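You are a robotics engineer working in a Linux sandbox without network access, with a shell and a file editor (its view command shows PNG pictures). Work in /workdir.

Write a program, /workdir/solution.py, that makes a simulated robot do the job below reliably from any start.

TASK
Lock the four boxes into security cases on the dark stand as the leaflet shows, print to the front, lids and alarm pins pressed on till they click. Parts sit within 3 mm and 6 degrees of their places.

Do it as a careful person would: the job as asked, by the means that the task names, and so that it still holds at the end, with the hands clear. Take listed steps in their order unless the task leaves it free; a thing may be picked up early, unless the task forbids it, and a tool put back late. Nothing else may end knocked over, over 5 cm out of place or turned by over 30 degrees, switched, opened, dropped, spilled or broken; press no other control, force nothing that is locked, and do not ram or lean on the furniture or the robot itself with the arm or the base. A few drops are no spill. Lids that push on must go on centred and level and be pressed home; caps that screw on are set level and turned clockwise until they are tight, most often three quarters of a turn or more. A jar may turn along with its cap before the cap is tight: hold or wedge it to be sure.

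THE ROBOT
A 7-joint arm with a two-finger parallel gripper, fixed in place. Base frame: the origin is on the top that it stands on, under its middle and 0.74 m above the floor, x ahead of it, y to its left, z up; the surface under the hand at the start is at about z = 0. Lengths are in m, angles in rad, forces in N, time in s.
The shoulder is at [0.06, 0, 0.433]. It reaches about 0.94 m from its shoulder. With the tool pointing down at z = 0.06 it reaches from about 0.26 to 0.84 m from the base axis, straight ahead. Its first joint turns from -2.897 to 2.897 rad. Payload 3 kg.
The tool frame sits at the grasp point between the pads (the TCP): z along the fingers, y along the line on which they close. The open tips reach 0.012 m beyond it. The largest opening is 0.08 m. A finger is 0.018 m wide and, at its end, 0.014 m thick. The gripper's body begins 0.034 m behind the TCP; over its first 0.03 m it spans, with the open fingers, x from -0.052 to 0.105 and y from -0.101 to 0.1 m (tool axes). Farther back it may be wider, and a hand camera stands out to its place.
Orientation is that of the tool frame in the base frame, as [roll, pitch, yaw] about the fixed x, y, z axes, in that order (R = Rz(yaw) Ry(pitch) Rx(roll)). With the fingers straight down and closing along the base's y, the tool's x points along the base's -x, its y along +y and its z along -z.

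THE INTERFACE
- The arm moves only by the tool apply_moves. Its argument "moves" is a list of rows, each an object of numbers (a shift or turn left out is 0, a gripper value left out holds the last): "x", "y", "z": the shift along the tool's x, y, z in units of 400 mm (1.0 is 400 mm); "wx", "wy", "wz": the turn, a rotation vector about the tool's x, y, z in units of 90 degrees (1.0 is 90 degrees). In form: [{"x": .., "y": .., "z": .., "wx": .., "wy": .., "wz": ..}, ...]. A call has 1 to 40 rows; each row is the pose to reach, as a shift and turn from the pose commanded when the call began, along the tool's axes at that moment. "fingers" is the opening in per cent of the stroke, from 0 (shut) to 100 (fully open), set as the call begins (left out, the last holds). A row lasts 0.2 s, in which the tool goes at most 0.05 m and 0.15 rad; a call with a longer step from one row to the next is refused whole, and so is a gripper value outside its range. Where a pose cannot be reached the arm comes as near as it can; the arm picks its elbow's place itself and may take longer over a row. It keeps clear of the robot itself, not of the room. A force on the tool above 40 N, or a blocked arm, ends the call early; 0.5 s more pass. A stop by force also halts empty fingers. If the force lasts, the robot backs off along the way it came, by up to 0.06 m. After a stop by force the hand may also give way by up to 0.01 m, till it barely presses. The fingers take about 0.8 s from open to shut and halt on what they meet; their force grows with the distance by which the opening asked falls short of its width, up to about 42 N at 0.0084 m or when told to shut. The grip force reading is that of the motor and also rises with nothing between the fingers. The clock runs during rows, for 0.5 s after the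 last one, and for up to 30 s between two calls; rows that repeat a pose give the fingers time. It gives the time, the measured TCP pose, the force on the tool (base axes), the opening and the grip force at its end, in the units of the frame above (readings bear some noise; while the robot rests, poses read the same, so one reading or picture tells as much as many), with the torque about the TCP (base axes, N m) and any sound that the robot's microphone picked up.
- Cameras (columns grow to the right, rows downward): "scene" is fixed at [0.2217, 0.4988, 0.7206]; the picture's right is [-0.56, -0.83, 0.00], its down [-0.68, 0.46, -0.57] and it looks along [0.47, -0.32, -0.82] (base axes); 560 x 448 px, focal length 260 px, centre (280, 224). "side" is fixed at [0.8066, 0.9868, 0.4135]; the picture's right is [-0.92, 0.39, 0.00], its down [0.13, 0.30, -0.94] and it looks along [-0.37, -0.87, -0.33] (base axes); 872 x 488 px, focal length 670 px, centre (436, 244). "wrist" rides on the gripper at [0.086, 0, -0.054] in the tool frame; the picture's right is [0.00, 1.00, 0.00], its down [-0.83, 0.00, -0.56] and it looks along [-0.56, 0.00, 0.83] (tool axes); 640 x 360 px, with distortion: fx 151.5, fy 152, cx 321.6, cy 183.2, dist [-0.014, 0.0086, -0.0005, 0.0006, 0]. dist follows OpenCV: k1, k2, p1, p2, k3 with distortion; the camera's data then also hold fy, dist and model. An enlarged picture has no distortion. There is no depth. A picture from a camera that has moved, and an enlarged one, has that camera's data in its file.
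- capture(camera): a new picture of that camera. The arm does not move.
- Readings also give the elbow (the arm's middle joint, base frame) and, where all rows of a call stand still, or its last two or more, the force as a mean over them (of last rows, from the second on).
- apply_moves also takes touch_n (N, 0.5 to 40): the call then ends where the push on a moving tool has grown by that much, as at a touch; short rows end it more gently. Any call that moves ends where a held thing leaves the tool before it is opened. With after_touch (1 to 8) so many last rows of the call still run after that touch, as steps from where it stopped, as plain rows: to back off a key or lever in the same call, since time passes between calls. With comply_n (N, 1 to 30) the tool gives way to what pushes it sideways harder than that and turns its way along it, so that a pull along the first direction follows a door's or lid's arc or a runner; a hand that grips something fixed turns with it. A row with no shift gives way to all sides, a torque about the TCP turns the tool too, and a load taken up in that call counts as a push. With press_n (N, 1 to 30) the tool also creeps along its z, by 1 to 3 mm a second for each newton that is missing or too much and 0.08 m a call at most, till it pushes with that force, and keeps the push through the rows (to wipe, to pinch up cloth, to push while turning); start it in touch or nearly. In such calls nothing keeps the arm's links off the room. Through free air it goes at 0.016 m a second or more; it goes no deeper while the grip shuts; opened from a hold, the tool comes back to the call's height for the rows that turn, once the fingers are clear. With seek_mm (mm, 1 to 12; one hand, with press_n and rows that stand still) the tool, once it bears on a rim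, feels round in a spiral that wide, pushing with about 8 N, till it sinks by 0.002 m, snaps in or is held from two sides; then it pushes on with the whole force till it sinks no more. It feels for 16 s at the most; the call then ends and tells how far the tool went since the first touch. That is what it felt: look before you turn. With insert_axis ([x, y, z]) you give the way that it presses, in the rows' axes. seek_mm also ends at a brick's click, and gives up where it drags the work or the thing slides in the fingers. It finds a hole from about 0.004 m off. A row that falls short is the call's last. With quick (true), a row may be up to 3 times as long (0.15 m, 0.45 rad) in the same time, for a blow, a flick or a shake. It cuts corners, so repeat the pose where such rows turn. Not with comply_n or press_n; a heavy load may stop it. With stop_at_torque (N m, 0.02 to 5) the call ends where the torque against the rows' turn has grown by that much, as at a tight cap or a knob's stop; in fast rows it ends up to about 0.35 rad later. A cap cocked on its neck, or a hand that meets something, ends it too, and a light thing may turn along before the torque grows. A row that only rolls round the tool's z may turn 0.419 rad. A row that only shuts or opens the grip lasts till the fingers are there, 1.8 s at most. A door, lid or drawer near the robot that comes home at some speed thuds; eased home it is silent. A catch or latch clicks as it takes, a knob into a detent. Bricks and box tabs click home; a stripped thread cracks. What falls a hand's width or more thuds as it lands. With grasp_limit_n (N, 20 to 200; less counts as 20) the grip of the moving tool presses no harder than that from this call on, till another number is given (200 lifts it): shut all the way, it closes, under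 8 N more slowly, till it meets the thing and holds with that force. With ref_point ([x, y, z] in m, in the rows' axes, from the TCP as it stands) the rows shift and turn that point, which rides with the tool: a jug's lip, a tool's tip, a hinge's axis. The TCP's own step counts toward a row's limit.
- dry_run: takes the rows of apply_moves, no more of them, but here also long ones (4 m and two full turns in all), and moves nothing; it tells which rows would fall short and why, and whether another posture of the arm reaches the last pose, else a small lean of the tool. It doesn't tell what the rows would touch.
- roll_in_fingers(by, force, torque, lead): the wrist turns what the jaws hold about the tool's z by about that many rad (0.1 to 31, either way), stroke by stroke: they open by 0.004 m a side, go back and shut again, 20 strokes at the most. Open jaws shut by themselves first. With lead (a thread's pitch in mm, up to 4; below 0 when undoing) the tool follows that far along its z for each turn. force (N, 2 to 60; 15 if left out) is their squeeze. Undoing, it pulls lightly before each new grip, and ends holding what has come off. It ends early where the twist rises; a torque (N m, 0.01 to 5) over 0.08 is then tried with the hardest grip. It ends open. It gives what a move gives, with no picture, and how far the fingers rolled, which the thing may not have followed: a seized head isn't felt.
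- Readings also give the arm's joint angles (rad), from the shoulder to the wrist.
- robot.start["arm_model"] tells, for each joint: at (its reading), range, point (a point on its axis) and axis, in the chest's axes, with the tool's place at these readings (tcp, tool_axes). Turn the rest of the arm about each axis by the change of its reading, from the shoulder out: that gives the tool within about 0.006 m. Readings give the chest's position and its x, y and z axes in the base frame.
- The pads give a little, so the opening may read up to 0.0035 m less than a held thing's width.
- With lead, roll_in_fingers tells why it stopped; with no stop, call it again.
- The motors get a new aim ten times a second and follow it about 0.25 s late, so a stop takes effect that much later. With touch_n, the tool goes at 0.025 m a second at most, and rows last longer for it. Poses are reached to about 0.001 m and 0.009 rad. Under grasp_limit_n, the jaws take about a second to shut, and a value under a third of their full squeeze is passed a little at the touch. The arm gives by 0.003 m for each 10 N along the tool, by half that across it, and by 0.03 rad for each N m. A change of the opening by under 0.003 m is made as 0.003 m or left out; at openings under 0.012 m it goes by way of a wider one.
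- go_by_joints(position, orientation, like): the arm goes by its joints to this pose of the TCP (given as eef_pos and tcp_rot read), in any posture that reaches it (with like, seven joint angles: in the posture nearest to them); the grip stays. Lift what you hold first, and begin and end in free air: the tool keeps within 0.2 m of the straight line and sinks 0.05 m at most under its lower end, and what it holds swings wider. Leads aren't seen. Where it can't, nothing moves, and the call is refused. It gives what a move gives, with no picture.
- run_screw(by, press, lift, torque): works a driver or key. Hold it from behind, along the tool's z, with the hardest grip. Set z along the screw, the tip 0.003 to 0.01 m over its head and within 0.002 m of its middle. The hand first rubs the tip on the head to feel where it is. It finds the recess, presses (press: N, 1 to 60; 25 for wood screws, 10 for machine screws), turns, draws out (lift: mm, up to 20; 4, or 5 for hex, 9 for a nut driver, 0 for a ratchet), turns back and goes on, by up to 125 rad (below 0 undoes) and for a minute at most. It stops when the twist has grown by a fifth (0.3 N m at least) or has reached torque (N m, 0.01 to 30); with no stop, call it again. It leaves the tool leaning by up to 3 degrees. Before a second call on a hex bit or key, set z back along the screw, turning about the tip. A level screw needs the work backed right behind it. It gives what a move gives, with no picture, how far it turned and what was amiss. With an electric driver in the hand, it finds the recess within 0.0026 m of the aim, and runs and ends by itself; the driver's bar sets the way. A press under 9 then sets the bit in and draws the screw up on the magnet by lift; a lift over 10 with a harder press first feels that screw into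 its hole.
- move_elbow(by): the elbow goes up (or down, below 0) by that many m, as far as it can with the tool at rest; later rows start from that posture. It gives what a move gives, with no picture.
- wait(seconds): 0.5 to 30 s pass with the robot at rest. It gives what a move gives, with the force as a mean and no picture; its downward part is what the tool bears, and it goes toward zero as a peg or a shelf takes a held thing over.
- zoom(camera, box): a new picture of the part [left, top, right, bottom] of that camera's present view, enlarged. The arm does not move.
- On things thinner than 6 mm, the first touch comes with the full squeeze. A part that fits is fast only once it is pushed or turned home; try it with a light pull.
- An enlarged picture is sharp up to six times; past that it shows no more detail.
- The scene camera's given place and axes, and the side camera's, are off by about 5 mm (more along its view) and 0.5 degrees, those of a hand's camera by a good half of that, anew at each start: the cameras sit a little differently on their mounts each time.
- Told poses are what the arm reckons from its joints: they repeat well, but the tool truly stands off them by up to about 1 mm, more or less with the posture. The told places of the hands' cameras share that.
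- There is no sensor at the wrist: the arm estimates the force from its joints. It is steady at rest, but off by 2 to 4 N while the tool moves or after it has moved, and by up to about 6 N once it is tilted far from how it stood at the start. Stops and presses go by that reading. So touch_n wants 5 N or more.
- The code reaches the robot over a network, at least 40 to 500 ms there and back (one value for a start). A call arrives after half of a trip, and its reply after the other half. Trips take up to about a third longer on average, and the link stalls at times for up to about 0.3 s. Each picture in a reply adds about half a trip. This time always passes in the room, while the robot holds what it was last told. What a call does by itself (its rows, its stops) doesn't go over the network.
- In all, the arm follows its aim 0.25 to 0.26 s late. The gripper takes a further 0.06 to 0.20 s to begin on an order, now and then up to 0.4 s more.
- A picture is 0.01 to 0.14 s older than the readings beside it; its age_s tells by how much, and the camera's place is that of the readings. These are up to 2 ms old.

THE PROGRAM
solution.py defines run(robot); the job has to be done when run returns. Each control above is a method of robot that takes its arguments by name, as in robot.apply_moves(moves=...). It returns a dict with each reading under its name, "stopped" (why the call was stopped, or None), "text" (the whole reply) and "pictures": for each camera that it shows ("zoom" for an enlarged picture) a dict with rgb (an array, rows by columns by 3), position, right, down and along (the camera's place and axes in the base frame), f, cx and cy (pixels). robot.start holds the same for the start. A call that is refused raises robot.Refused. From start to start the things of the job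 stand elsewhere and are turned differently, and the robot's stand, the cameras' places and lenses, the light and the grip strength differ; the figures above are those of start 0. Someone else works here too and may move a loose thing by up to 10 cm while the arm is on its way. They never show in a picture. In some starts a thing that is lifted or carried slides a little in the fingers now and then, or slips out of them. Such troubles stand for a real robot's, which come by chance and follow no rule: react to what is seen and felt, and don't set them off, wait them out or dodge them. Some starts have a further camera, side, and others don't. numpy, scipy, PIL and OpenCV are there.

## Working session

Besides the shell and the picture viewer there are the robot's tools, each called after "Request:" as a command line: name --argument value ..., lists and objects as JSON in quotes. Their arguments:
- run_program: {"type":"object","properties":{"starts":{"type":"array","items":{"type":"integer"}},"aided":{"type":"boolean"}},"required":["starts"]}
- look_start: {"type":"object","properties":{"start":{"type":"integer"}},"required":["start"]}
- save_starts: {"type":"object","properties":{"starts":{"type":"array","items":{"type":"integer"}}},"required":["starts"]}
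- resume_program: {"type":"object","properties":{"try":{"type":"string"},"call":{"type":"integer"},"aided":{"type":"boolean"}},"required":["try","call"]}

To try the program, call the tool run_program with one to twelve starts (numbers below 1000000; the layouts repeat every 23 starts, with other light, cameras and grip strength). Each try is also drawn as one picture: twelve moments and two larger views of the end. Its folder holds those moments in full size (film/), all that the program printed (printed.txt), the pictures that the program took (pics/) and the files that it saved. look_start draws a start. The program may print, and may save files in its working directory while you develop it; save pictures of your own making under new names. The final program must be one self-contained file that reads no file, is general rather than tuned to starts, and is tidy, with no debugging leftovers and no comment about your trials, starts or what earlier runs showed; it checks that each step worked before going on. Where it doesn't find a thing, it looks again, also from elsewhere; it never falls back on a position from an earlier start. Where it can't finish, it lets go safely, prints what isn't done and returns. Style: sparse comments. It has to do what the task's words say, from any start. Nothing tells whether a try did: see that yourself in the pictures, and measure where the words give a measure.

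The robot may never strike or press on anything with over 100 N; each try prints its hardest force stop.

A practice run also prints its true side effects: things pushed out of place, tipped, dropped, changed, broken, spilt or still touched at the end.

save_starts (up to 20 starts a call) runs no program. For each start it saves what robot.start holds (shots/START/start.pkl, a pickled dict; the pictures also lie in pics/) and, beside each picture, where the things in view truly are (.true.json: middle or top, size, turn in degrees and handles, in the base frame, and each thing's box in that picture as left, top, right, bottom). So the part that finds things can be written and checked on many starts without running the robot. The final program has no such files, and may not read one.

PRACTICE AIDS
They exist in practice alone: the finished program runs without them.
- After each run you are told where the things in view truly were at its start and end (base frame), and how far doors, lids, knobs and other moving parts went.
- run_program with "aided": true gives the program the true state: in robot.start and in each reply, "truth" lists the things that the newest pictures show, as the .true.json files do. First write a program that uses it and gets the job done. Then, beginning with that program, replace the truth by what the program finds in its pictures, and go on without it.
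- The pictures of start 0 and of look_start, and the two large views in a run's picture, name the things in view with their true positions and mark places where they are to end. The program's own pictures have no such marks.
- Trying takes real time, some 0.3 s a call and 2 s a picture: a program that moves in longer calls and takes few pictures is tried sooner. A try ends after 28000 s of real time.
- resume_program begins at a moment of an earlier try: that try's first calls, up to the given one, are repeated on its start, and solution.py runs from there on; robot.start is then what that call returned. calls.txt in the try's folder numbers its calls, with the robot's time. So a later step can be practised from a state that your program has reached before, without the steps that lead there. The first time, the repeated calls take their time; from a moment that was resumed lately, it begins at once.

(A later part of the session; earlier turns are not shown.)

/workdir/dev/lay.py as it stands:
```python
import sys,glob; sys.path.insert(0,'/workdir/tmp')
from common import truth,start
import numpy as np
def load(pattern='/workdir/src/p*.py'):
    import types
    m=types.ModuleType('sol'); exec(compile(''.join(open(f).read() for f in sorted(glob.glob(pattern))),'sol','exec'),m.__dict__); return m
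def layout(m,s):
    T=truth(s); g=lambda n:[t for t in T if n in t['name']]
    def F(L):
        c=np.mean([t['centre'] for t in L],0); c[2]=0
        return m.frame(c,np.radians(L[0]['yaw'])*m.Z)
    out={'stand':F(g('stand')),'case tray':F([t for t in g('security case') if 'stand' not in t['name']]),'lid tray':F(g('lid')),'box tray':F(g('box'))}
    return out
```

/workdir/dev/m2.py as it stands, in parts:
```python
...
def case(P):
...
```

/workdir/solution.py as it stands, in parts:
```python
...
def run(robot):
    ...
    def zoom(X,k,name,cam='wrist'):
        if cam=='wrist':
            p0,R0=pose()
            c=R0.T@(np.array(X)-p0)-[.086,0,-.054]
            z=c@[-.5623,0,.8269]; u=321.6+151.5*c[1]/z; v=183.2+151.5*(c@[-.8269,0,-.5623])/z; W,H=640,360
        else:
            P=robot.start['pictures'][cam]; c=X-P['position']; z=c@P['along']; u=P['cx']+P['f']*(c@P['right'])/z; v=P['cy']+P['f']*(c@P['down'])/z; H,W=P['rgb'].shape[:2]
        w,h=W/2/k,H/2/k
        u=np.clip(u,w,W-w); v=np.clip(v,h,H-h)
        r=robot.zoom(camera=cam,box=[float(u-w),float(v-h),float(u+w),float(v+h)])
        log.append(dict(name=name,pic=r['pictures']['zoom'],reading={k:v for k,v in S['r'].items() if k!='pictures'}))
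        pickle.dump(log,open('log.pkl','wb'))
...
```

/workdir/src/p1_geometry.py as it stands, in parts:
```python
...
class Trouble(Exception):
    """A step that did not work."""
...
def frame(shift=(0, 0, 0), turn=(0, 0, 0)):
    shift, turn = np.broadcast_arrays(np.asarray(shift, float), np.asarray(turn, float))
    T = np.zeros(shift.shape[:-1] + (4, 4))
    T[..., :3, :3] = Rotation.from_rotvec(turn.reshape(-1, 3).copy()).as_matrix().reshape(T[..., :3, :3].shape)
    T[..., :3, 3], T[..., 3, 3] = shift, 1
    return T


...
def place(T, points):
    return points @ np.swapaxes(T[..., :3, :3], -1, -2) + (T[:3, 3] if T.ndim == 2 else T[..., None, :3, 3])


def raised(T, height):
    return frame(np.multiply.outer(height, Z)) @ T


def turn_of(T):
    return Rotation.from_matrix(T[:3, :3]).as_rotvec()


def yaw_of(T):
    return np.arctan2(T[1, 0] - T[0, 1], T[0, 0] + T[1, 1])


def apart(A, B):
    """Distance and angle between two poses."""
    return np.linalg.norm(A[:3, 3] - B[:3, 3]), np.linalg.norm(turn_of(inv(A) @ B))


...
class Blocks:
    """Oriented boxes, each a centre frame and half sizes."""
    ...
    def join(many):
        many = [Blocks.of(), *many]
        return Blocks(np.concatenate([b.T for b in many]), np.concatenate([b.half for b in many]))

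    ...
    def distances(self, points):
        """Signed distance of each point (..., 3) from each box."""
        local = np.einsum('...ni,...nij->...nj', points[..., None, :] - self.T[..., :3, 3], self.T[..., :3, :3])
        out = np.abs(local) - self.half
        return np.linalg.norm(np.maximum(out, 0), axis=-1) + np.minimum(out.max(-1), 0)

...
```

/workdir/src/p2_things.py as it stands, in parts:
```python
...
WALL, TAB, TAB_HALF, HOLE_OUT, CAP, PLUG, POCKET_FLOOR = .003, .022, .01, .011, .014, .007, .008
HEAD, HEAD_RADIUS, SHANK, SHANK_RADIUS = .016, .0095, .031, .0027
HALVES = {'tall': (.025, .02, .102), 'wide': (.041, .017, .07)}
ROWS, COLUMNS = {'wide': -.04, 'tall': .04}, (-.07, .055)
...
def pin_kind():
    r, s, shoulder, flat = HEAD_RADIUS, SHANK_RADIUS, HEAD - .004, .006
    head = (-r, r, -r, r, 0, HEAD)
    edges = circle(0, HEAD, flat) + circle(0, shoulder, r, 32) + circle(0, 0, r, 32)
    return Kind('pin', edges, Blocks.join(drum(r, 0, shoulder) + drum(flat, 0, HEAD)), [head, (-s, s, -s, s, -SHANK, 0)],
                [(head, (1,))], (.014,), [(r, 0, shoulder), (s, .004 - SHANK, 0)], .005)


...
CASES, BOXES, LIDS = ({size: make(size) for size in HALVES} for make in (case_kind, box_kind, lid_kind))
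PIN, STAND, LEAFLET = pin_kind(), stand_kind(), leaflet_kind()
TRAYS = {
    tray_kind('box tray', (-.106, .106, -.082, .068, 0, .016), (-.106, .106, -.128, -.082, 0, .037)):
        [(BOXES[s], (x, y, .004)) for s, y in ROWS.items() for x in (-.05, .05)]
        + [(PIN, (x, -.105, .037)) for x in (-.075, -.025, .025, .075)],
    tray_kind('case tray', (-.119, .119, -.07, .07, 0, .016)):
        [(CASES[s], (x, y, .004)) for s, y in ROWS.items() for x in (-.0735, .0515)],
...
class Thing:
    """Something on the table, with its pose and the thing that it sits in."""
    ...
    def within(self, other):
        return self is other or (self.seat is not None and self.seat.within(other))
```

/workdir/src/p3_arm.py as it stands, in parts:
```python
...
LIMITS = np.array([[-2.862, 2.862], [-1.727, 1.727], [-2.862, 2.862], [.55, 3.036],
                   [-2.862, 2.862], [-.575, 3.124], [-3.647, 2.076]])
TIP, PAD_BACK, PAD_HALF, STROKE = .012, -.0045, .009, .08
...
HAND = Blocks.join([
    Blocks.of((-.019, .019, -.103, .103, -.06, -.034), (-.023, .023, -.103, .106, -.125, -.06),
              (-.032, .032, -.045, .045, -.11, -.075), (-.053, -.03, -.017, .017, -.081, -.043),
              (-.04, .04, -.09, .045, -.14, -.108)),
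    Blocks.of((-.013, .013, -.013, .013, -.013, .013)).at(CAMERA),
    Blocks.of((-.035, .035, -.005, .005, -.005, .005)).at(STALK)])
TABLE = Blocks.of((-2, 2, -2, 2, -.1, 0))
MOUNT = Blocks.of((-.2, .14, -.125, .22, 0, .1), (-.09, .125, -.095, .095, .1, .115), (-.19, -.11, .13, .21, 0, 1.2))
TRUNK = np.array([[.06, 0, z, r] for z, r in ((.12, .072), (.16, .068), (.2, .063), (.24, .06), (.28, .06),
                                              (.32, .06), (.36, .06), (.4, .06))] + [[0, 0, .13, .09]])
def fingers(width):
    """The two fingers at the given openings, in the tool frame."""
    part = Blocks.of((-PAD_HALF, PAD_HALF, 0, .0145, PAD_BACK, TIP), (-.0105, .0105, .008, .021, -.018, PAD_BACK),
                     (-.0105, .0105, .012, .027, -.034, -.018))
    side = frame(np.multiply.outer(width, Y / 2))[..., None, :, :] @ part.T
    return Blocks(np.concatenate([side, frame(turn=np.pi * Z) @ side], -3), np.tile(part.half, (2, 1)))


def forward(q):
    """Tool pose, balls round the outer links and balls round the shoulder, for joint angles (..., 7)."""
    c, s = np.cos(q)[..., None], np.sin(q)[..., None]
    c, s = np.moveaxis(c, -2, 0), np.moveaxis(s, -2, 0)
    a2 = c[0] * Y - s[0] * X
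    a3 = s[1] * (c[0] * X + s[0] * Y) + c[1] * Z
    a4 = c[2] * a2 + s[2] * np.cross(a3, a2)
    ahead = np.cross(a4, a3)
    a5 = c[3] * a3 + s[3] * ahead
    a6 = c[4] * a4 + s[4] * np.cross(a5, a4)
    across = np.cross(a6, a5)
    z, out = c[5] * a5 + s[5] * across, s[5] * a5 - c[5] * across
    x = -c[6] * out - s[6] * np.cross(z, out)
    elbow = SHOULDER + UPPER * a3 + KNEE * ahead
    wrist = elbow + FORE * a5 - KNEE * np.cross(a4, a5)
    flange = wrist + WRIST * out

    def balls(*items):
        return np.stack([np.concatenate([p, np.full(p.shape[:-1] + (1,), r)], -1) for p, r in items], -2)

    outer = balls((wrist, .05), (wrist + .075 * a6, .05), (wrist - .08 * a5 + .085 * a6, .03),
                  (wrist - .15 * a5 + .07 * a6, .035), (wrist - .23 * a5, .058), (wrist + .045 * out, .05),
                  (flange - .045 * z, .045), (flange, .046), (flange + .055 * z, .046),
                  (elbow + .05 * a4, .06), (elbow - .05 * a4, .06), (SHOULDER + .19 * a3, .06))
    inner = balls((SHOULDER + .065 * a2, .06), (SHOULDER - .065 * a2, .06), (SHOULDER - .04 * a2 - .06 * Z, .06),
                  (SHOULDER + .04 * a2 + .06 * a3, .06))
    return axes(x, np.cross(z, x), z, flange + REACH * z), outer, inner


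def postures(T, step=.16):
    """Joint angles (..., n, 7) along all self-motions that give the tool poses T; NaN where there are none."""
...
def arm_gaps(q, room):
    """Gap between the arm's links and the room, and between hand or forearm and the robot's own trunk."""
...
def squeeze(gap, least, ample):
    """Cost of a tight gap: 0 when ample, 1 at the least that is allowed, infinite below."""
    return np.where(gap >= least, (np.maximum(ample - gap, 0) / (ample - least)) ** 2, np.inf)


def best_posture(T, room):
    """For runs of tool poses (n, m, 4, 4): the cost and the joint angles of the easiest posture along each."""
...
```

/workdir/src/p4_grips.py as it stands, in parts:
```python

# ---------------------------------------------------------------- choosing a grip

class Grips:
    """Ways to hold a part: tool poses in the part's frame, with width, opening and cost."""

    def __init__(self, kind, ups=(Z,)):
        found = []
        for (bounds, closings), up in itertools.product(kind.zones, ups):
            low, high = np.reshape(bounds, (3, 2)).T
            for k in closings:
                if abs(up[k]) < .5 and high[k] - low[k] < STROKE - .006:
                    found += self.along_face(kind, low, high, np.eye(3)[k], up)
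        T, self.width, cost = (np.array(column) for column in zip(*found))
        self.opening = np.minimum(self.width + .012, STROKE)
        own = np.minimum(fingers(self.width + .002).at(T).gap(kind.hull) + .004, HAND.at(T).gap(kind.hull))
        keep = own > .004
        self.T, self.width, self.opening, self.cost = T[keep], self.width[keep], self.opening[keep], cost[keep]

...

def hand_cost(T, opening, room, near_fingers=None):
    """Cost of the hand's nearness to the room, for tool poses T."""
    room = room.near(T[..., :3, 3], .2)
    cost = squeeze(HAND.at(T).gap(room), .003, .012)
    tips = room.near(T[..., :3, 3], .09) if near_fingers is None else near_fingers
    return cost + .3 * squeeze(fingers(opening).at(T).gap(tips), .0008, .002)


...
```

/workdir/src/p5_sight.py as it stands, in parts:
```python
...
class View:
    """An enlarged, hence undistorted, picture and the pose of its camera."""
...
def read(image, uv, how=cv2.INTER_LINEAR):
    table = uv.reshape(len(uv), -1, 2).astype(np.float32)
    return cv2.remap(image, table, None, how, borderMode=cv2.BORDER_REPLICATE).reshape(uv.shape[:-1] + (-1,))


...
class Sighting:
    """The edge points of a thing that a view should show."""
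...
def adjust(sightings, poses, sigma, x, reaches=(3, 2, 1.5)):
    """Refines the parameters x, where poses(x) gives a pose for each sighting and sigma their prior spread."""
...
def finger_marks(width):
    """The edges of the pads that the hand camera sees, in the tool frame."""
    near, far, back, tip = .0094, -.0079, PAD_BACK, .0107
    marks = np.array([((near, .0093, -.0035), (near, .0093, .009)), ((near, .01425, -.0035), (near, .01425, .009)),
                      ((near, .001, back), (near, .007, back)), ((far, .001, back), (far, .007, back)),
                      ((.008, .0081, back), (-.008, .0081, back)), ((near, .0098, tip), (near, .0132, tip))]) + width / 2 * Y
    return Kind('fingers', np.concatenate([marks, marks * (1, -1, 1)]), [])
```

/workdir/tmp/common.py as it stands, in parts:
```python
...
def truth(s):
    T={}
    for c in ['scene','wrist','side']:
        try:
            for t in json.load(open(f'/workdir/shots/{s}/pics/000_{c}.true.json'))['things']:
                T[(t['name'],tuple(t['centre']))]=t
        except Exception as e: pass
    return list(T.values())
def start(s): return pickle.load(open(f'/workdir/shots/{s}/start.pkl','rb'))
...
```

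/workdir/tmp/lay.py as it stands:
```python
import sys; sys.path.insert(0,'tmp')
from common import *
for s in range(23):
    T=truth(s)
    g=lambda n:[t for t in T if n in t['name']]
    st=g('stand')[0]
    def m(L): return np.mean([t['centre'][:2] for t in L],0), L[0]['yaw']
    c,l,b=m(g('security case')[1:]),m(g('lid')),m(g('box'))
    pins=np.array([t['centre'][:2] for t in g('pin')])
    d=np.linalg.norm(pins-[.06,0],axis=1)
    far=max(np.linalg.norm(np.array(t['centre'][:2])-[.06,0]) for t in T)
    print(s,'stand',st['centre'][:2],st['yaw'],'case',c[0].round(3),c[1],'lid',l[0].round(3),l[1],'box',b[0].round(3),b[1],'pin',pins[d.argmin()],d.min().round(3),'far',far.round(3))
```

```bash
cd /workdir && python3 - <<'EOF'
s=open('src/p2_things.py').read()
s=s.replace("HEAD, HEAD_RADIUS, SHANK, SHANK_RADIUS = .016, .0095, .031, .0027","HEAD, HEAD_RADIUS, SHANK, SHANK_RADIUS = .0155, .0094, .0315, .0027")
s=s.replace("HEAD - .004, .006\n","HEAD - .0032, .0061\n").replace("[(head, (1,))], (.014,)","[(head, (1,))], (.0135,)")
open('src/p2_things.py','w').write(s)
s=open('src/p4_grips.py').read()
s=s[:s.index("def hand_cost(")]+'''    def spun(self, T):
        """Tool poses (grip, spin) for the part at T; only a pin may be taken from any side."""
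        return (T @ frame(turn=np.outer(np.arange(self.spins), 2 * np.pi / self.spins * Z)))[None] @ self.T[:, None]

    def rate(self, T, room, most):
        """For each grip that costs less than the most: the cost of using it on the part at T, the tool's pose and the posture."""
        tools = self.spun(T)
        cost, q = np.full(tools.shape[:2], np.inf), np.zeros(tools.shape[:2] + (7,))
        rows = np.arange(len(cost))
        tried = self.cost < most
        if tried.any():
            cost[tried] = hand_cost(tools[tried], self.opening[tried, None], room)
        tried = cost + self.cost[:, None] < most
        if tried.any():
            extra, q[tried] = arm_cost(tools[tried], room)
            cost[tried] += extra
        cost[~tried] = np.inf
        spin = cost.argmin(1)
        return cost[rows, spin], tools[rows, spin], q[rows, spin]


def hand_cost(T, opening, room):
    """Cost of the hand's nearness to the room, for tool poses T."""
    body = HAND.at(T).gap(room.near(T[..., :3, 3], .19))
    tips = fingers(opening + 0 * body).at(T).gap(room.near(T[..., :3, 3], .08))
    return squeeze(body, .003, .012) + .3 * squeeze(tips, .0008, .0015)


def arm_cost(T, room):
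    """Cost of coming straight down on the tool poses T, and the postures to start from."""
    cost, q = best_posture(np.stack([T, raised(T, HOVER)], 1), room)
    return cost, q[:, 1]
'''
s=s.replace("\n\n\n    def spun","\n\n    def spun")
s=s.replace("        T, self.width, cost = (","        self.spins = 18 if kind is PIN and up is Z else 1\n        T, self.width, cost = (")
s=s.replace("""    def __init__(self, kind, ups=(Z,)):
        found = []
        for (bounds, closings), up in itertools.product(kind.zones, ups):""","""    def __init__(self, kind, up=Z):
        found = []
        for bounds, closings in kind.zones:""")
s=s.replace("# ---------------------------------------------------------------- choosing a grip\n","# ---------------------------------------------------------------- choosing a grip\n\nHOVER = .045\n\n")
open('src/p4_grips.py','w').write(s)
EOF
cat > src/p6_motion.py <<'EOF'


# ---------------------------------------------------------------- moving the arm

def between(A, B, fractions):
    fractions = np.asarray(fractions)[:, None]
    T = frame(turn=fractions * turn_of(B @ inv(A))) @ A
    T[:, :3, 3] = A[:3, 3] + fractions * (B - A)[:3, 3]
    return T


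def eased(A, B, pace=.035):
    """A straight run of poses that starts and ends gently."""
    distance, angle = apart(A, B)
    t = np.linspace(0, 1, int(1.5 * max(distance / pace, angle / .12)) + 3)[1:]
    return list(between(A, B, t * t * (3 - 2 * t)))


def steady(A, B, pace):
    return list(between(A, B, np.linspace(0, 1, int(apart(A, B)[0] / pace) + 2)[1:]))


def nearest_posture(T, q):
    options = postures(T, .04)
    options = options[((options > LIMITS[:, 0]) & (options < LIMITS[:, 1])).all(1)]
    return min(options, key=lambda o: np.linalg.norm(o - q), default=None)


class Arm:
    """The robot's moves, in base-frame poses."""

    def __init__(self, robot):
        self.robot, self.clicks = robot, 0
        self.note(robot.start)
        self.aim, self.lag = self.T, np.eye(4)

    def note(self, reply):
        self.T = frame(reply['eef_pos'], Rotation.from_euler('xyz', reply['tcp_rot']).as_rotvec())
        self.q, self.force = np.array(reply['joint angles']), np.array(reply['wrist_force'])
        self.width, self.stopped = reply['grip_width'], reply['stopped']
        self.clicks += 'click' in reply['text']

    def led(self, T):
        """The pose to command so that the tool, lagging as it does, comes to T."""
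        aim = self.lag @ T
        aim[:3, 3] = T[:3, 3] + self.lag[:3, 3]
        return aim

    def measure_lag(self):
        self.lag = self.aim @ inv(self.T)
        self.lag[:3, 3] = (self.aim - self.T)[:3, 3]

    def follow(self, poses, opening=None, free=True, **options):
        if opening is not None:
            options['fingers'] = float(np.clip(100 * opening / STROKE, 0, 100))
        for k in range(0, len(poses), 40):
            steps = [inv(self.aim) @ self.led(T) for T in poses[k:k + 40]]
            rows = [np.r_[D[:3, 3] / .4, turn_of(D) / (np.pi / 2)].tolist() for D in steps]
            self.note(self.robot.apply_moves(moves=[dict(zip(('x', 'y', 'z', 'wx', 'wy', 'wz'), r)) for r in rows], **options))
            self.aim = self.aim @ steps[-1]
            if self.stopped:
                self.aim = self.led(self.T)
                return False
        if free and apart(self.T, poses[-1])[0] > .006:
            self.aim = self.led(self.T)
            return False
        if free:
            self.measure_lag()
        return True

    def glide(self, T, opening=None, **options):
        return self.follow(eased(self.T, T), opening, **options)

    def grip(self, opening, at=None):
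        return self.follow([self.T if at is None else at], opening, free=False)

    def swing(self, q):
        """Goes to a posture along the straight line between the joint angles."""
        T = forward(q)[0]
        try:
            self.note(self.robot.go_by_joints(position=T[:3, 3].tolist(), like=q.tolist(),
                                              orientation=Rotation.from_matrix(T[:3, :3]).as_euler('xyz').tolist()))
        except self.robot.Refused:
            return self.follow(list(forward(np.linspace(self.q, q, int(np.abs(q - self.q).sum() / .06) + 2))[0]))
        self.aim = self.T if self.stopped else T
        self.measure_lag()
        return not self.stopped

    def clear(self, q0, q1, body, room):
        """Whether the straight line between two postures keeps arm, hand and load off everything."""
        q = np.linspace(q0, q1, int(np.abs(q1 - q0).max() / .05) + 2)
        T = forward(q)[0]
        path = T[:, :3, 3]
        if path[:, 2].min() < path[[0, -1], 2].min() - .04 or np.linalg.norm(path - np.linspace(*path[[0, -1]], len(q)), axis=1).max() > .18:
            return False
        to_room, to_self = arm_gaps(q, room)
        load = body.distances(place(inv(T), TRUNK[:, :3])) - TRUNK[:, 3]
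        return min(to_room.min(), to_self.min(), load.min()) > .008 and body.at(T).gap(room.near(path, .22)).min() > .018

    def column(self, T, q, body, room):
        """The postures straight above T, with their heights, from which the arm may swing."""
        found = []
        for height in (0, .02, .045, .07, .1, .13, .16, .2):
            above = nearest_posture(raised(T, height), q) if height else q
            if above is None or np.abs(above - q).max() > .7 or min(arm_gaps(above, room)) < .006 and height:
                break
            q = above
            if self.clear(q, q, body, room):
                found.append((height, q))
        return found

    def route(self, T, q, body, room):
        """How far to rise, and the postures to swing through from there, to come to a place above T."""
        pairs = sorted(itertools.product(self.column(self.T, self.q, body, room), self.column(T, q, body, room)),
                       key=lambda pair: 1.5 * pair[0][0] + pair[1][0] + .05 * (pair[0][0] > 0))
        for (rise, q0), (_, q1) in pairs:
            if self.clear(q0, q1, body, room):
                return rise, [q1]
        scatter = np.random.default_rng(0).normal(size=(400, 7)) * np.linspace(.15, .7, 400)[:, None]
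        for ((rise, q0), (_, q1)), offset in zip(itertools.cycle(pairs), scatter):
            via = ((q0 + q1) / 2 + offset).clip(LIMITS[:, 0] + .1, LIMITS[:, 1] - .1)
            if self.clear(via, via, body, room) and self.clear(q0, via, body, room) and self.clear(via, q1, body, room):
                return rise, [via, q1]
        raise Trouble('no clear way for the arm')

    def travel(self, T, q, room, load=Blocks.of(), opening=None):
        """Goes to T, or near the posture q, over the top of everything in the room."""
        body = Blocks.join([HAND, fingers(self.width), load])
        for _ in range(4):
            rise, stops = self.route(T, q, body, room)
            if not rise:
                break
            self.glide(raised(self.T, rise + .004))
        else:
            raise Trouble('the arm does not get clear')
        if not all(self.swing(stop) for stop in stops):
            raise Trouble(f'the arm was stopped on its way: {self.stopped}')
        if (apart(self.T, T)[0] > .004 or opening is not None) and not self.glide(T, opening):
            raise Trouble(f'the arm did not come down: {self.stopped}')
EOF
cat > src/p7_scene.py <<'EOF'


# ---------------------------------------------------------------- what is where

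STANDING = (.007, .007, .0012, .004, .004, .1)
HELD = (.007, .0006, .007, .012, .15, .012)
SEEN = .42


class Scene:
    """The things on the table and the cameras that see them."""

    def __init__(self, robot, arm):
        self.robot, self.arm, self.things, self.correction = robot, arm, [], np.eye(4)
        self.mount = inv(arm.T) @ View(robot.start['pictures']['wrist'], np.eye(4)).T

    def add(self, kind, T, seat=None):
        self.things.append(Thing(kind, T, seat))
        return self.things[-1]

    def shift(self, thing, T):
        change = T @ inv(thing.T)
        for other in self.things:
            if other.within(thing):
                other.T = change @ other.T

    def room(self, *without):
        return Blocks.join([TABLE, MOUNT] + [t.kind.hull.at(t.T) for t in self.things if t not in without])

    def hiders(self, thing=None):
        return Blocks.join([fingers(self.arm.width).at(self.arm.T), HAND_FRONT.at(self.arm.T)]
                           + [t.kind.solids.at(t.T) for t in self.things if t is not thing])

    def look(self, points, margin=.012):
        """An enlarged picture of these points from the hand camera."""
        lens = self.robot.start['pictures']['wrist']
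        size = np.array(lens['rgb'].shape[1::-1])
        local = place(inv(self.arm.T @ self.mount), points.reshape(-1, 3))
        depth = np.maximum(local[:, 2:], .02)
        uv = (lens['cx'], lens['cy']) + lens['f'] * local[:, :2] / depth
        low, high = (uv - lens['f'] * margin / depth).min(0).clip(0, size), (uv + lens['f'] * margin / depth).max(0).clip(0, size)
        half = np.maximum((high - low) / 2, size / 8)
        centre = ((low + high) / 2).clip(half, size - half)
        reply = self.robot.zoom(camera='wrist', box=np.r_[centre - half, centre + half].tolist())
        return View(reply['pictures']['zoom'], self.correction)

    def look_at(self, *things):
        return self.look(np.concatenate([place(t.T, t.kind.edges) for t in things]))

    def find(self, view, thing, spread=STANDING, pivot=None):
        """Brings a thing's pose up to date if the view shows it about where it was."""
        T, score = locate(view, thing.kind, thing.T, spread, self.hiders(thing).near(np.linspace(view.T[:3, 3], thing.T[:3, 3], 6), .16), pivot)
        if score > SEEN:
            self.shift(thing, T)
        return score > SEEN

    def calibrate(self, stand):
        """Finds how the hand camera sits on its mount, from the fingers and the level top of the stand."""
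        marks, tool, nothing = finger_marks(self.arm.width), self.arm.T, Blocks.of()
        near, far = self.look(place(tool, marks.edges)), self.look_at(stand)
        pads = locate(near, marks, tool, (.008, .008, .008, .001, .001, .001), nothing)[0]
        first = inv(near.T) @ tool @ inv(pads) @ near.T
        seen = locate(far, STAND, stand.T, (.016, .016, .012, .02, .02, .06), self.hiders(stand))[0]
        level = far.T @ first @ inv(far.T) @ seen
        level = frame(level[:3, 3] * (1, 1, 0), yaw_of(level) * Z)
        sightings = [Sighting(near, marks, pads, nothing), Sighting(far, STAND, seen, self.hiders(stand))]
        if not all(s.share for s in sightings):
            return False

        def poses(x):
            undo = near.T @ inv(frame(x[:3], x[3:6])) @ inv(near.T)
            return [undo @ tool, undo @ level @ frame(x[6:9], x[9:])]

        sigma = np.array([.004] * 3 + [.006] * 3 + [.005, .005, .0007, .0007, .0007, .02])
        x = adjust(sightings, poses, sigma, np.r_[first[:3, 3], np.zeros(9)], (7, 5, 3, 2, 1.5, 1.5))
        if min(s.score(T) for s, T in zip(sightings, poses(x))) < SEEN:
            return False
        self.correction, stand.T = self.correction @ frame(x[:3], x[3:6]), level @ frame(x[6:9], x[9:])
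        return True

    def go_and_see(self, point, distance, turn=0):
        """Takes the hand camera to where it has the point in the middle of its picture, at that distance."""
        room, options = self.room(), []
        for yaw, tilt in itertools.product(np.arange(12) * np.pi / 6, np.arange(-.9, .7, .25)):
            T = frame(turn=yaw * Z) @ frame(turn=(np.pi + tilt) * Y)
            T[:3, 3] = point - place(T @ self.mount, distance * Z)
            options.append((T, (tilt + .25) ** 2 + .3 * (turn != 0) * (1 - np.cos(yaw_of(T @ frame(turn=np.pi * Y)) - turn))))
        T, cost = map(np.array, zip(*options))
        extra, q = best_posture(T[:, None], room)
        cost += extra + squeeze(Blocks.join([HAND, fingers(STROKE)]).at(T).gap(room), .025, .05)
        cost += .08 * np.nan_to_num(np.abs(q[:, 0] - self.arm.q)).max(1)
        if not np.isfinite(cost.min()):
            raise Trouble('no place to look from')
        self.arm.travel(T[cost.argmin()], q[cost.argmin(), 0], room)
EOF
python3 - <<'EOF'
s=open('/workdir/src/p3_arm.py').read()
s=s.replace("TABLE = Blocks","HAND_FRONT = Blocks(HAND.T[:2], HAND.half[:2])\nTABLE = Blocks")
open('/workdir/src/p3_arm.py','w').write(s)
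EOF
cat > src/p8_job.py <<'EOF'


# ---------------------------------------------------------------- the job

class Step:
    """A part to be fitted: its pose in its seat, how deep it goes in, and how hard it is pressed."""

    def __init__(self, kind, seat, spot, depth, press=0):
        self.kind, self.seat, self.spot, self.depth, self.press = kind, seat, frame(spot), depth, press

    def home(self):
        return self.seat.T @ self.spot

    def release(self):
        """Where the part is let go: a box must slide the last of its way, as the fingers do not fit in the case."""
        return raised(self.home(), .0235 * (self.kind in BOXES.values()))


class Job:
    def __init__(self, robot):
        self.arm = Arm(robot)
        self.scene = Scene(robot, self.arm)
        self.grips = {}

    def choose(self, steps):
        """The part and grip for the first of these like steps that leave the easiest ones for the rest."""
        kind = steps[0].kind
        parts = [t for t in self.scene.things if t.kind is kind and not t.fitted]
        grips = self.grips.setdefault(kind, None) or Grips(kind)
        self.grips[kind] = grips
        for most in (.35, 1.2, np.inf):
            takes = [grips.rate(p.T, self.scene.room(p), most) for p in parts]
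            puts = [grips.rate(s.release(), self.scene.room(), most) for s in steps]
            total = np.array([[grips.cost + take[0] + put[0] for take in takes] for put in puts])
            least = total.min(-1).clip(0, 100)
            order = min(itertools.permutations(range(len(parts))), key=lambda o: sum(row[k] ** 2 for row, k in zip(least, o)))
            if max(row[k] for row, k in zip(least, order)) < most + .3:
                break
        k = order[0]
        g = total[0, k].argmin()
        if not np.isfinite(total[0, k, g]):
            raise Trouble(f'no grip for the {kind.name}')
        self.cost = total[0, k, g]
        return parts[k], grips.width[g], grips.opening[g], takes[k][1][g], takes[k][2][g], puts[0][1][g], puts[0][2][g]

    def pick(self, part, tool, q, width, opening):
        arm, scene = self.arm, self.scene
        grip = inv(part.T) @ tool
        arm.travel(raised(tool, HOVER), q, scene.room(), opening=opening)
        if not scene.find(scene.look_at(part), part, (.007, .007, .0012, .004, .004, .001 if part.kind is PIN else .1)):
            raise Trouble(f'the {part.kind.name} is not where it was')
        tool = part.T @ grip
        arm.glide(raised(tool, .019))
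        if not arm.follow(steady(raised(tool, .019), tool, .005), touch_n=9):
            raise Trouble(f'the fingers met something at the {part.kind.name}')
        arm.grip(0, tool)
        if not -.005 < arm.width - width < .003:
            raise Trouble(f'the {part.kind.name} is not in the fingers')
        part.seat = None
        return inv(grip) @ frame()

    def put(self, part, step, held, tool, q, opening):
        arm, scene = self.arm, self.scene
        spin = inv(step.release()) @ tool @ held if part.kind is PIN else np.eye(4)
        arm.glide(raised(arm.T, .04))
        part.T = arm.T @ held
        entry = step.depth - (step.release() - step.home())[2, 3]
        above = raised(tool, entry + .02)
        arm.travel(above, nearest_posture(above, q), scene.room(part), part.kind.hull.at(held))
        part.T = arm.T @ held
        view = scene.look(np.concatenate([place(part.T, part.kind.edges), place(step.home(), part.kind.edges)]), .03)
        if not scene.find(view, part, HELD, arm.T):
            raise Trouble('the part is not seen in the fingers')
        if not scene.find(view, step.seat):
            raise Trouble('the seat is not seen')
        held = inv(arm.T) @ part.T
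        tool = step.release() @ spin @ inv(held)
        arm.glide(raised(tool, entry + .008))
        arm.glide(raised(tool, entry + .003))
        ok = arm.follow(steady(raised(tool, entry + .003), raised(tool, entry - .004), .002), touch_n=8, free=False)
        if step.press:
            arm.follow(steady(raised(tool, entry - .004), tool, .003), free=False)
            for d in (.003, .006, .009):
                clicks = arm.clicks
                arm.follow(steady(raised(tool, .003 - d), raised(tool, -d), .0016), free=False)
                if arm.clicks > clicks:
                    break
            arm.follow([tool], free=False)
        else:
            arm.follow(steady(raised(tool, entry - .004), tool, .005), touch_n=10, free=False)
        arm.grip(opening, tool)
        part.T, part.seat, part.fitted = step.home(), step.seat, True
        arm.glide(raised(tool, HOVER))
        scene.find(scene.look_at(part), part, (.003, .003, .008, .03, .03, .001 if part.kind is PIN else .05))

    def fit(self, steps):
        for k, step in enumerate(steps):
            part, width, opening, take, q_take, put, q_put = self.choose(steps[k:])
            held = self.pick(part, take, q_take, width, opening)
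            self.put(part, step, held, put, q_put, opening)

    def seats(self, kind):
        return [t for t in self.scene.things if t.kind is kind and t.fitted]

    def work(self, stand):
        for size in ('wide', 'tall'):
            self.fit([Step(CASES[size], stand, (x, ROWS[size], POCKET_FLOOR), .026 - POCKET_FLOOR) for x in COLUMNS])
        for size in ('tall', 'wide'):
            self.fit([Step(BOXES[size], case, WALL * Z, HALVES[size][2] - WALL) for case in self.seats(CASES[size])])
        for size in ('wide', 'tall'):
            self.fit([Step(LIDS[size], case, HALVES[size][2] * Z, PLUG, 25) for case in self.seats(CASES[size])])
        self.fit([Step(PIN, lid, (HALVES[size][0] + HOLE_OUT, 0, CAP), SHANK, 25)
                  for size in ('wide', 'tall') for lid in self.seats(LIDS[size])])
EOF
cat > dev/harness.py <<'EOF'


# ======== development harness
import pickle as _pk, time as _time
_LOG = open('log.txt', 'w'); _REC = []; _Z = [0]
np.set_printoptions(suppress=True, linewidth=200)
def _log(*a):
    print(*a, file=_LOG); _LOG.flush()
def _d(A, B):
    D = inv(A) @ B
    return np.r_[D[:3, 3] * 1e3, turn_of(D) * 1e3].round(1)
def _w(A, B):
    return np.r_[(B - A)[:3, 3] * 1e3, turn_of(B @ inv(A)) * 1e3].round(1)
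class _Robot:
    def __init__(s, r): s.r = r; s.start = r.start; s.Refused = r.Refused; s.n = 0; s.last = r.start; s.truth = r.start.get('truth')
    def __getattr__(s, name):
        def call(**kw):
            s.n += 1
            try: rep = getattr(s.r, name)(**kw)
            except s.r.Refused as e:
                _log(f'  #{s.n} {name} REFUSED', e); raise
            if name == 'zoom':
                _Z[0] += 1; s.truth = rep.get('truth')
                rep['pictures']['zoom']['index'] = _Z[0]
            elif 'time_s' in rep:
                s.last = rep
                extra = [l for l in rep['text'].split('\n') if l.split(':')[0] not in ('time_s', 'eef_pos', 'tcp_rot', 'wrist_force', 'ft_torque', 'grip_width', 'gripper_force', 'joint angles', 'elbow', 'chest position', 'chest axes')]
                if extra or rep['stopped']: _log(f'  #{s.n} EXTRA', rep['stopped'], extra)
            return rep
        return call
_follow, _swing, _locate, _vinit = Arm.follow, Arm.swing, locate, View.__init__
def _f(self, poses, opening=None, free=True, **o):
    ok = _follow(self, poses, opening, free, **o)
    _log(f'  #{self.robot.n} t{self.robot.last["time_s"]:.0f} follow n{len(poses)} z{poses[-1][2,3]*1e3:.1f}', '' if opening is None else f'o{opening*1e3:.0f}', 'ok' if ok else 'FAIL', 'err', _w(poses[-1], self.T), 'F', self.force.round(1), f'w{self.width*1e3:.1f}', o or '')
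    return ok
def _s(self, q):
    ok = _swing(self, q)
    _log(f'  #{self.robot.n} t{self.robot.last["time_s"]:.0f} swing z{self.T[2,3]*1e3:.0f}', ok, q.round(2), 'dq', np.abs(q - self.q).max().round(3), f'w{self.width*1e3:.1f}')
    return ok
def _vi(self, picture, correction):
    _vinit(self, picture, correction); self.index = picture.get('index'); self.correction = correction
def locate(view, kind, T, spread, hiders, pivot=None):
    R, score = _locate(view, kind, T, spread, hiders, pivot)
    P = T if pivot is None else pivot
    _log(f'  see[{view.index}] {kind.name} {score:.2f}', _d(P, R @ inv(T) @ P), f'f{view.f:.0f}', view.rgb.shape[:2], R[:3, 3].round(4), round(np.degrees(yaw_of(R)), 1))
    _REC.append(dict(index=view.index, correction=view.correction, kind=kind.name, T=T, R=R, score=score, spread=spread, hiders=(hiders.T, hiders.half), pivot=pivot))
    _pk.dump(_REC, open('rec.pkl', 'wb'))
    return R, score
Arm.follow, Arm.swing, View.__init__ = _f, _s, _vi
def _wrap(cls, name, fmt):
    old = getattr(cls, name)
    def new(self, *a, **k):
        t0 = _time.process_time(); _log(f'{name}', fmt(self, *a, **k)); r = old(self, *a, **k); dt = _time.process_time() - t0
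        if dt > 2: _log(f'  ({name} cpu {dt:.1f})')
        return r
    setattr(cls, name, new)
EOF
cat > dev/aided.py <<'EOF'
_wrap(Job, 'choose', lambda s, steps: steps[0].kind.name)
_wrap(Job, 'pick', lambda s, part, tool, *a: f'{part.kind.name} cost {s.cost:.2f} tcp {((inv(part.T) @ tool)[:3, 3] * 1e3).round()} x {(inv(part.T) @ tool)[:3, 0].round(2)}')
_wrap(Job, 'put', lambda s, *a: '')
def run(robot):
    robot = _Robot(robot); job = Job(robot); scene = job.scene
    T = robot.start['truth']; g = lambda n: [t for t in T if n in t['name']]
    def F(L):
        c = np.mean([t['centre'] for t in L], 0); c[2] = 0
        return frame(c, np.radians(L[0]['yaw']) * Z)
    L = {'case tray': F([t for t in g('security case') if 'stand' not in t['name']]), 'lid tray': F(g('lid')), 'box tray': F(g('box'))}
    stand = scene.add(STAND, F(g('stand'))); scene.add(LEAFLET, L['lid tray'] @ frame((.06, .07, 0)))
    for tr, items in TRAYS.items():
        tray = scene.add(tr, L[tr.name])
        for k, p in items: scene.add(k, tray.T @ frame(p), tray)
    arm = job.arm
    arm.glide(raised(arm.T, max(.36 - arm.T[2, 3], 0)), STROKE)
    scene.look(np.array([[-1, -1, 0], [1, 1, 0], [1, -1, 0], [-1, 1, 0.]]))
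    scene.go_and_see(stand.T[:3, 3], .42); scene.look(place(stand.T, np.array([[-.45, -.2, 0], [.45, -.2, 0], [.45, .35, 0], [-.45, .35, 0]])))
    scene.go_and_see(stand.T[:3, 3], .26)
    _log('calib', scene.calibrate(stand), _d(np.eye(4), scene.correction))
    job.work(stand)
EOF
cat > dev/build.sh <<'EOF'
#!/bin/bash
# build.sh final | dev [extra files]
cd /workdir
if [ "$1" = final ]; then cat src/p*.py > solution.py; else shift; cat src/p*.py dev/harness.py "$@" > solution.py; fi
python3 -c "import ast;ast.parse(open('solution.py').read())" && wc -l solution.py
EOF
chmod +x dev/build.sh; dev/build.sh dev dev/aided.py
cat > dev/fake.py <<'EOF'
"""kinematic stand-in for the robot, to catch exceptions and try the planner: no vision"""
import sys,time; sys.path.insert(0,'/workdir/dev')
from lay import *
import os
os.makedirs('/tmp/fk',exist_ok=True); os.chdir('/tmp/fk')
import types
def go(s):
    m=types.ModuleType('sol'); exec(compile(open('/workdir/solution.py').read(),'/workdir/solution.py','exec'),m.__dict__)
    Rot=m.Rotation
    class R:
        class Refused(Exception): pass
        def __init__(r):
            r.start=dict(start(s)); r.start['truth']=truth(s); r.q=np.array(r.start['joint angles']); r.T=m.forward(r.q)[0]; r.w=.08; r.t=0; r.last_open=.08
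        def rep(r,text=''): return dict(eef_pos=r.T[:3,3],tcp_rot=Rot.from_matrix(r.T[:3,:3]).as_euler('xyz'),wrist_force=np.zeros(3),grip_width=r.w,stopped=None,text=text or 'time_s: 0',time_s=r.t,**{'joint angles':r.q})
        def apply_moves(r,moves,fingers=None,**k):
            assert 1<=len(moves)<=40
            T0=r.T; P=T0
            for mv in moves:
                T=T0@m.frame([mv[a]*.4 for a in 'xyz'],[mv['w'+a]*np.pi/2 for a in 'xyz']); d,a=m.apart(P,T); assert d<.05 and a<.15,(d,a); P=T
                q=m.nearest_posture(T,r.q)
                if q is None or np.abs(q-r.q).max()>.6: print('   unreachable row',T[:3,3].round(3)); break
                r.q,r.T=q,T; r.t+=.2
            r.t+=.8
            if fingers is not None:
                r.w=fingers*.0008 if fingers else r.hold(); r.last_open=r.w
            return r.rep()
        def hold(r): return r.last_open-.012 if r.last_open<.0799 else .072
        def go_by_joints(r,position,orientation,like):
            r.t+=1.2+np.abs(r.q-like).max()*1.3; r.q=np.array(like); r.T=m.forward(r.q)[0]; return r.rep()
        def zoom(r,camera,box):
            r.t+=.6; p=dict(r.start['pictures']['wrist']); p['rgb']=p['rgb'][:20,:20]; return dict(pictures=dict(zoom=p),text='')
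    m._locate=lambda view,kind,T,*a:(T,1); m.Scene.calibrate=lambda *a:True
    r=R(); t0=time.time()
    try: m.run(r); out='ok'
    except m.Trouble as e: out='TROUBLE '+str(e)
    L=open('log.txt').read().split('\n'); open(f'log{s}.txt','w').write('\n'.join(L))
    print(s,out,'robot s',round(r.t),'cpu',round(time.time()-t0),'swings',sum('swing' in l for l in L),[l.split('cost ')[1].split()[0] for l in L if 'cost ' in l],flush=True)
for s in map(int,sys.argv[1:]): go(s)
EOF
python3 dev/fake.py 0 && head -60 /tmp/fk/log0.txt | cut -c1-170
```

```text
1036 solution.pyTraceback (most recent call last):
  File "/workdir/dev/fake.py", line 38, in <module>
    for s in map(int,sys.argv[1:]): go(s)
                                    ~~^^^
  File "/workdir/dev/fake.py", line 34, in go
    try: m.run(r); out='ok'
         ~~~~~^^^
  File "/workdir/solution.py", line 1033, in run
    scene.go_and_see(stand.T[:3, 3], .42); scene.look(place(stand.T, np.array([[-.45, -.2, 0], [.45, -.2, 0], [.45, .35, 0], [-.45, .35, 0]])))
    ~~~~~~~~~~~~~~~~^^^^^^^^^^^^^^^^^^^^^
  File "/workdir/solution.py", line 846, in go_and_see
    self.arm.travel(T[cost.argmin()], q[cost.argmin(), 0], room)
    ~~~~~~~~~~~~~~~^^^^^^^^^^^^^^^^^^^^^^^^^^^^^^^^^^^^^^^^^^^^^
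  File "/workdir/solution.py", line 743, in travel
    rise, stops = self.route(T, q, body, room)
                  ~~~~~~~~~~^^^^^^^^^^^^^^^^^^
  File "/workdir/solution.py", line 727, in route
    pairs = sorted(itertools.product(self.column(self.T, self.q, body, room), self.column(T, q, body, room)),
                                     ~~~~~~~~~~~^^^^^^^^^^^^^^^^^^^^^^^^^^^^
  File "/workdir/solution.py", line 721, in column
    if self.clear(q, q, body, room):
       ~~~~~~~~~~^^^^^^^^^^^^^^^^^^
  File "/workdir/solution.py", line 710, in clear
    load = body.distances(place(inv(T), TRUNK[:, :3])) - TRUNK[:, 3]
           ~~~~~~~~~~~~~~~~~~~~~~~~~~~~~~~~~~~~~~~~~~~~^~~~~~~~~~~~~
ValueError: operands could not be broadcast together with shapes (2,9,13) (9,) 
```

```bash
cd /workdir && sed -i 's/load = body.distances(place(inv(T), TRUNK\[:, :3\])) - TRUNK\[:, 3\]/load = body.distances(place(inv(T), TRUNK[:, :3])) - TRUNK[:, 3:]/' src/p6_motion.py && dev/build.sh dev dev/aided.py && export OMP_NUM_THREADS=1 OPENBLAS_NUM_THREADS=1 && python3 dev/fake.py 0 && head -60 /tmp/fk/log0.txt | cut -c1-170
```

```text
1036 solution.py
   unreachable row [ 0.346 -0.     0.169]
0 ok robot s 454 cpu 45 swings 34 ['1.33', '0.94', '0.07', '0.01', '0.18', '0.01', '0.47', '0.12', '1.09', '0.18', '0.64', '0.64', '0.13', '0.53', '0.51', '0.25']
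  #1 t1 follow n2 z360.0 o80 ok err [-0.6  0.  -0.1  0.4  1.6 -0.3] F [0. 0. 0.] w80.0 
  #3 t3 swing z307 True [ 0.21 -0.41  0.22  2.82  0.1   0.82 -0.19] dq 0.0 w80.0
  #5 t6 swing z151 True [ 0.34  0.23  0.04  2.86 -0.12 -0.1  -0.03] dq 0.0 w80.0
calib True [0. 0. 0. 0. 0. 0.]
choose wide case
  (choose cpu 10.4)
pick wide case cost 1.33 tcp [24. -0. 73.] x [ 1. -0.  0.]
  #6 t10 swing z167 True [ 0.53  1.12  0.07  0.98 -0.08  1.04 -0.19] dq 0.0 w80.0
  #7 t11 follow n3 z121.5 o46 ok err [ 0.  0. -0. -0. -0. -0.] F [0. 0. 0.] w46.0 
  see[3] wide case 1.00 [-0. -0.  0.  0.  0. -0.] f152 (20, 20) [0.7354 0.4383 0.004 ] -135.0
  #9 t13 follow n3 z95.5  ok err [ 0.  0.  0.  0.  0. -0.] F [0. 0. 0.] w46.0 
  #10 t15 follow n4 z76.5  ok err [ 0.  0. -0. -0. -0. -0.] F [0. 0. 0.] w46.0 {'touch_n': 9}
  #11 t16 follow n1 z76.5 o0 ok err [-0.  0.  0. -0.  0.  0.] F [0. 0. 0.] w34.0 
put 
  #12 t17 follow n3 z116.5  ok err [ 0.  0.  0. -0.  0.  0.] F [0. 0. 0.] w34.0 
  #13 t19 follow n5 z190.5  ok err [-0. -0.  0.  0. -0. -0.] F [0. 0. 0.] w34.0 
  #14 t22 swing z163 True [ 0.53  0.37  0.    2.39 -0.    0.38 -0.03] dq 0.0 w34.0
  #15 t24 follow n3 z118.5  ok err [ 0.  0. -0.  0. -0.  0.] F [0. 0. 0.] w34.0 
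  see[4] wide case 1.00 [-0. -0.  0. -0.  0. -0.] f152 (20, 20) [0.5102 0.265  0.046 ] -148.0
  see[4] stand 1.00 [-0. -0.  0.  0.  0.  0.] f152 (20, 20) [0.472 0.194 0.   ] -148.0
  #17 t25 follow n2 z106.5  ok err [0. 0. 0. 0. 0. 0.] F [0. 0. 0.] w34.0 
  #18 t27 follow n2 z101.5  ok err [ 0.  0.  0. -0. -0. -0.] F [0. 0. 0.] w34.0 
  #19 t28 follow n4 z94.5  ok err [ 0.  0.  0. -0. -0.  0.] F [0. 0. 0.] w34.0 {'touch_n': 8}
  #20 t30 follow n3 z80.5  ok err [ 0.  0.  0. -0. -0.  0.] F [0. 0. 0.] w34.0 {'touch_n': 10}
  #21 t31 follow n1 z80.5 o46 ok err [ 0.  0.  0. -0. -0.  0.] F [0. 0. 0.] w46.0 
  #22 t32 follow n3 z125.5  ok err [ 0.  0.  0. -0. -0.  0.] F [0. 0. 0.] w46.0 
  see[5] wide case 1.00 [-0. -0.  0.  0.  0.  0.] f152 (20, 20) [0.5102 0.265  0.008 ] -148.0
choose wide case
  (choose cpu 2.2)
pick wide case cost 0.94 tcp [-24.   0.  75.] x [0.93 0.   0.36]
  #24 t36 swing z144 True [ 0.56  1.15  0.01  0.94 -0.09  1.41 -0.19] dq 0.0 w46.0
  #25 t37 follow n2 z123.9 o46 ok err [ 0.  0. -0. -0. -0.  0.] F [0. 0. 0.] w46.0 
  see[6] wide case 1.00 [-0. -0.  0.  0.  0. -0.] f152 (20, 20) [0.647  0.3499 0.004 ] -135.0
  #27 t39 follow n3 z97.9  ok err [ 0.  0. -0.  0. -0.  0.] F [0. 0. 0.] w46.0 
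  #28 t40 follow n4 z78.9  ok err [ 0.  0.  0.  0. -0.  0.] F [0. 0. 0.] w46.0 {'touch_n': 9}
  #29 t41 follow n1 z78.9 o0 ok err [ 0.  0.  0.  0. -0.  0.] F [0. 0. 0.] w34.0 
put 
  #30 t43 follow n3 z118.9  ok err [ 0. -0. -0.  0. -0.  0.] F [0. 0. 0.] w34.0 
  #31 t46 swing z281 True [ 0.64  0.06 -0.11  2.37 -0.    1.07 -0.03] dq 0.0 w34.0
  #32 t48 follow n8 z120.9  ok err [ 0. -0.  0. -0. -0.  0.] F [0. 0. 0.] w34.0 
  see[7] wide case 1.00 [ 0.  0.  0. -0. -0.  0.] f152 (20, 20) [0.4042 0.1988 0.046 ] -148.0
  see[7] stand 1.00 [0. 0. 0. 0. 0. 0.] f152 (20, 20) [0.472 0.194 0.   ] -148.0
  #34 t50 follow n2 z108.9  ok err [ 0. -0. -0. -0. -0. -0.] F [0. 0. 0.] w34.0 
  #35 t51 follow n2 z103.9  ok err [-0. -0.  0. -0. -0.  0.] F [0. 0. 0.] w34.0 
  #36 t53 follow n4 z96.9  ok err [ 0.  0. -0. -0.  0.  0.] F [0. 0. 0.] w34.0 {'touch_n': 8}
  #37 t54 follow n3 z82.9  ok err [ 0.  0. -0. -0.  0.  0.] F [0. 0. 0.] w34.0 {'touch_n': 10}
  #38 t55 follow n1 z82.9 o46 ok err [ 0.  0. -0. -0.  0.  0.] F [0. 0. 0.] w46.0 
  #39 t57 follow n3 z127.9  ok err [ 0.  0.  0. -0.  0.  0.] F [0. 0. 0.] w46.0 
  see[8] wide case 1.00 [0. 0. 0. 0. 0. 0.] f152 (20, 20) [0.4042 0.1988 0.008 ] -148.0
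choose tall case
pick tall case cost 0.07 tcp [ -0.   0. 100.] x [ 0.97 -0.   -0.24]
  #41 t60 swing z194 True [ 0.43  1.11  0.07  0.99  0.02  0.81 -0.35] dq 0.0 w46.0
  #42 t62 follow n3 z148.8 o52 ok err [ 0.  0. -0.  0.  0.  0.] F [0. 0. 0.] w52.0 
  see[9] tall case 1.00 [-0.  0.  0.  0.  0. -0.] f152 (20, 20) [0.792  0.3817 0.004 ] -135.0
  #44 t64 follow n3 z122.8  ok err [ 0.  0.  0. -0. -0. -0.] F [0. 0. 0.] w52.0 
  #45 t65 follow n4 z103.8  ok err [-0.  0.  0.  0. -0. -0.] F [0. 0. 0.] w52.0 {'touch_n': 9}
  #46 t66 follow n1 z103.8 o0 ok err [ 0. -0.  0. -0.  0. -0.] F [0. 0. 0.] w40.0 
put 
  #47 t68 follow n3 z143.8  ok err [ 0.  0.  0. -0. -0.  0.] F [0. 0. 0.] w40.0 
  #48 t71 swing z346 True [ 0.06 -0.03  0.32  2.42  0.11  0.51 -0.27] dq 0.0 w40.0
```

```bash
cd /workdir && cp solution.py /tmp/sol_a.py && (export OMP_NUM_THREADS=1 OPENBLAS_NUM_THREADS=1; nohup python3 dev/fake.py 9 4 1 13 2 3 5 6 7 8 10 11 12 14 15 16 17 18 19 20 21 22 > /tmp/fake_all.txt 2>&1 &)
```

```text
(no output)
```

Request:
run_program --starts '[0]' --aided true

```text
start 0: the program crashed; ended at 165 s after 117 calls; force stops 0; side effects: sc case tall1 is still touched; picture: runs/006_start0/film.png
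truly, at the start (base frame, m): security case stand middle [0.472, 0.194, 0.013], turned -148.0 degrees; tall security case middle [0.784, 0.374, 0.055], turned -135.0 degrees; face serum box middle [0.403, -0.057, 0.049], turned -135.0 degrees; tall security case middle [0.696, 0.286, 0.055], turned -135.0 degrees; face serum box middle [0.332, -0.127, 0.049], turned -135.0 degrees; wide security case middle [0.728, 0.43, 0.039], turned -135.0 degrees; whitening strips box middle [0.346, 0.0, 0.033], turned -135.0 degrees; wide security case middle [0.639, 0.342, 0.039], turned -135.0 degrees; whitening strips box middle [0.276, -0.071, 0.033], turned -135.0 degrees; short case lid middle [0.692, 0.077, 0.016], turned -138.0 degrees; alarm pin middle [0.212, -0.042, 0.03], turned -135.0 degrees; short case lid middle [0.6, -0.007, 0.016], turned -138.0 degrees; alarm pin middle [0.247, -0.007, 0.03], turned -135.0 degrees; long case lid middle [0.638, 0.136, 0.016], turned -138.0 degrees; alarm pin middle [0.283, 0.028, 0.03], turned -135.0 degrees; long case lid middle [0.546, 0.052, 0.016], turned -138.0 degrees
truly, at the end (base frame, m): security case stand middle [0.472, 0.194, 0.013], turned -148.0 degrees; tall security case middle [0.544, 0.192, 0.059], turned -148.0 degrees; face serum box middle [0.228, -0.231, 0.049], turned -134.0 degrees; tall security case middle [0.237, -0.1, 0.046], turned -135.0 degrees; face serum box middle [0.554, 0.198, 0.057], turned -147.0 degrees; wide security case middle [0.501, 0.259, 0.043], turned -148.0 degrees; whitening strips box middle [0.168, -0.176, 0.033], turned -134.0 degrees; wide security case middle [0.395, 0.192, 0.043], turned -148.0 degrees; whitening strips box middle [0.102, -0.246, 0.033], turned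 -134.0 degrees; short case lid middle [0.692, 0.077, 0.016], turned -138.0 degrees; alarm pin middle [0.037, -0.219, 0.03], turned -135.0 degrees; short case lid middle [0.6, -0.007, 0.016], turned -138.0 degrees; alarm pin middle [0.073, -0.184, 0.03], turned -134.0 degrees; long case lid middle [0.638, 0.136, 0.016], turned -138.0 degrees; alarm pin middle [0.106, -0.149, 0.03], turned -136.0 degrees; long case lid middle [0.546, 0.052, 0.016], turned -138.0 degrees
Traceback (most recent call last):
  File "solution.py", line 1036, in run
    job.work(stand)
    ~~~~~~~~^^^^^^^
  File "solution.py", line 955, in work
    self.fit([Step(BOXES[size], case, WALL * Z, HALVES[size][2] - WALL) for case in self.seats(CASES[size])])
    ~~~~~~~~^^^^^^^^^^^^^^^^^^^^^^^^^^^^^^^^^^^^^^^^^^^^^^^^^^^^^^^^^^^^^^^^^^^^^^^^^^^^^^^^^^^^^^^^^^^^^^^^^
  File "solution.py", line 945, in fit
    held = self.pick(part, take, q_take, width, opening)
  File "solution.py", line 1012, in new
    t0 = _time.process_time(); _log(f'{name}', fmt(self, *a, **k)); r = old(self, *a, **k); dt = _time.process_time() - t0
                                                                        ~~~^^^^^^^^^^^^^^^
  File "solution.py", line 904, in pick
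    raise Trouble(f'the {part.kind.name} is not in the fingers')
<run_path>.Trouble: the wide box is not in the fingers
```

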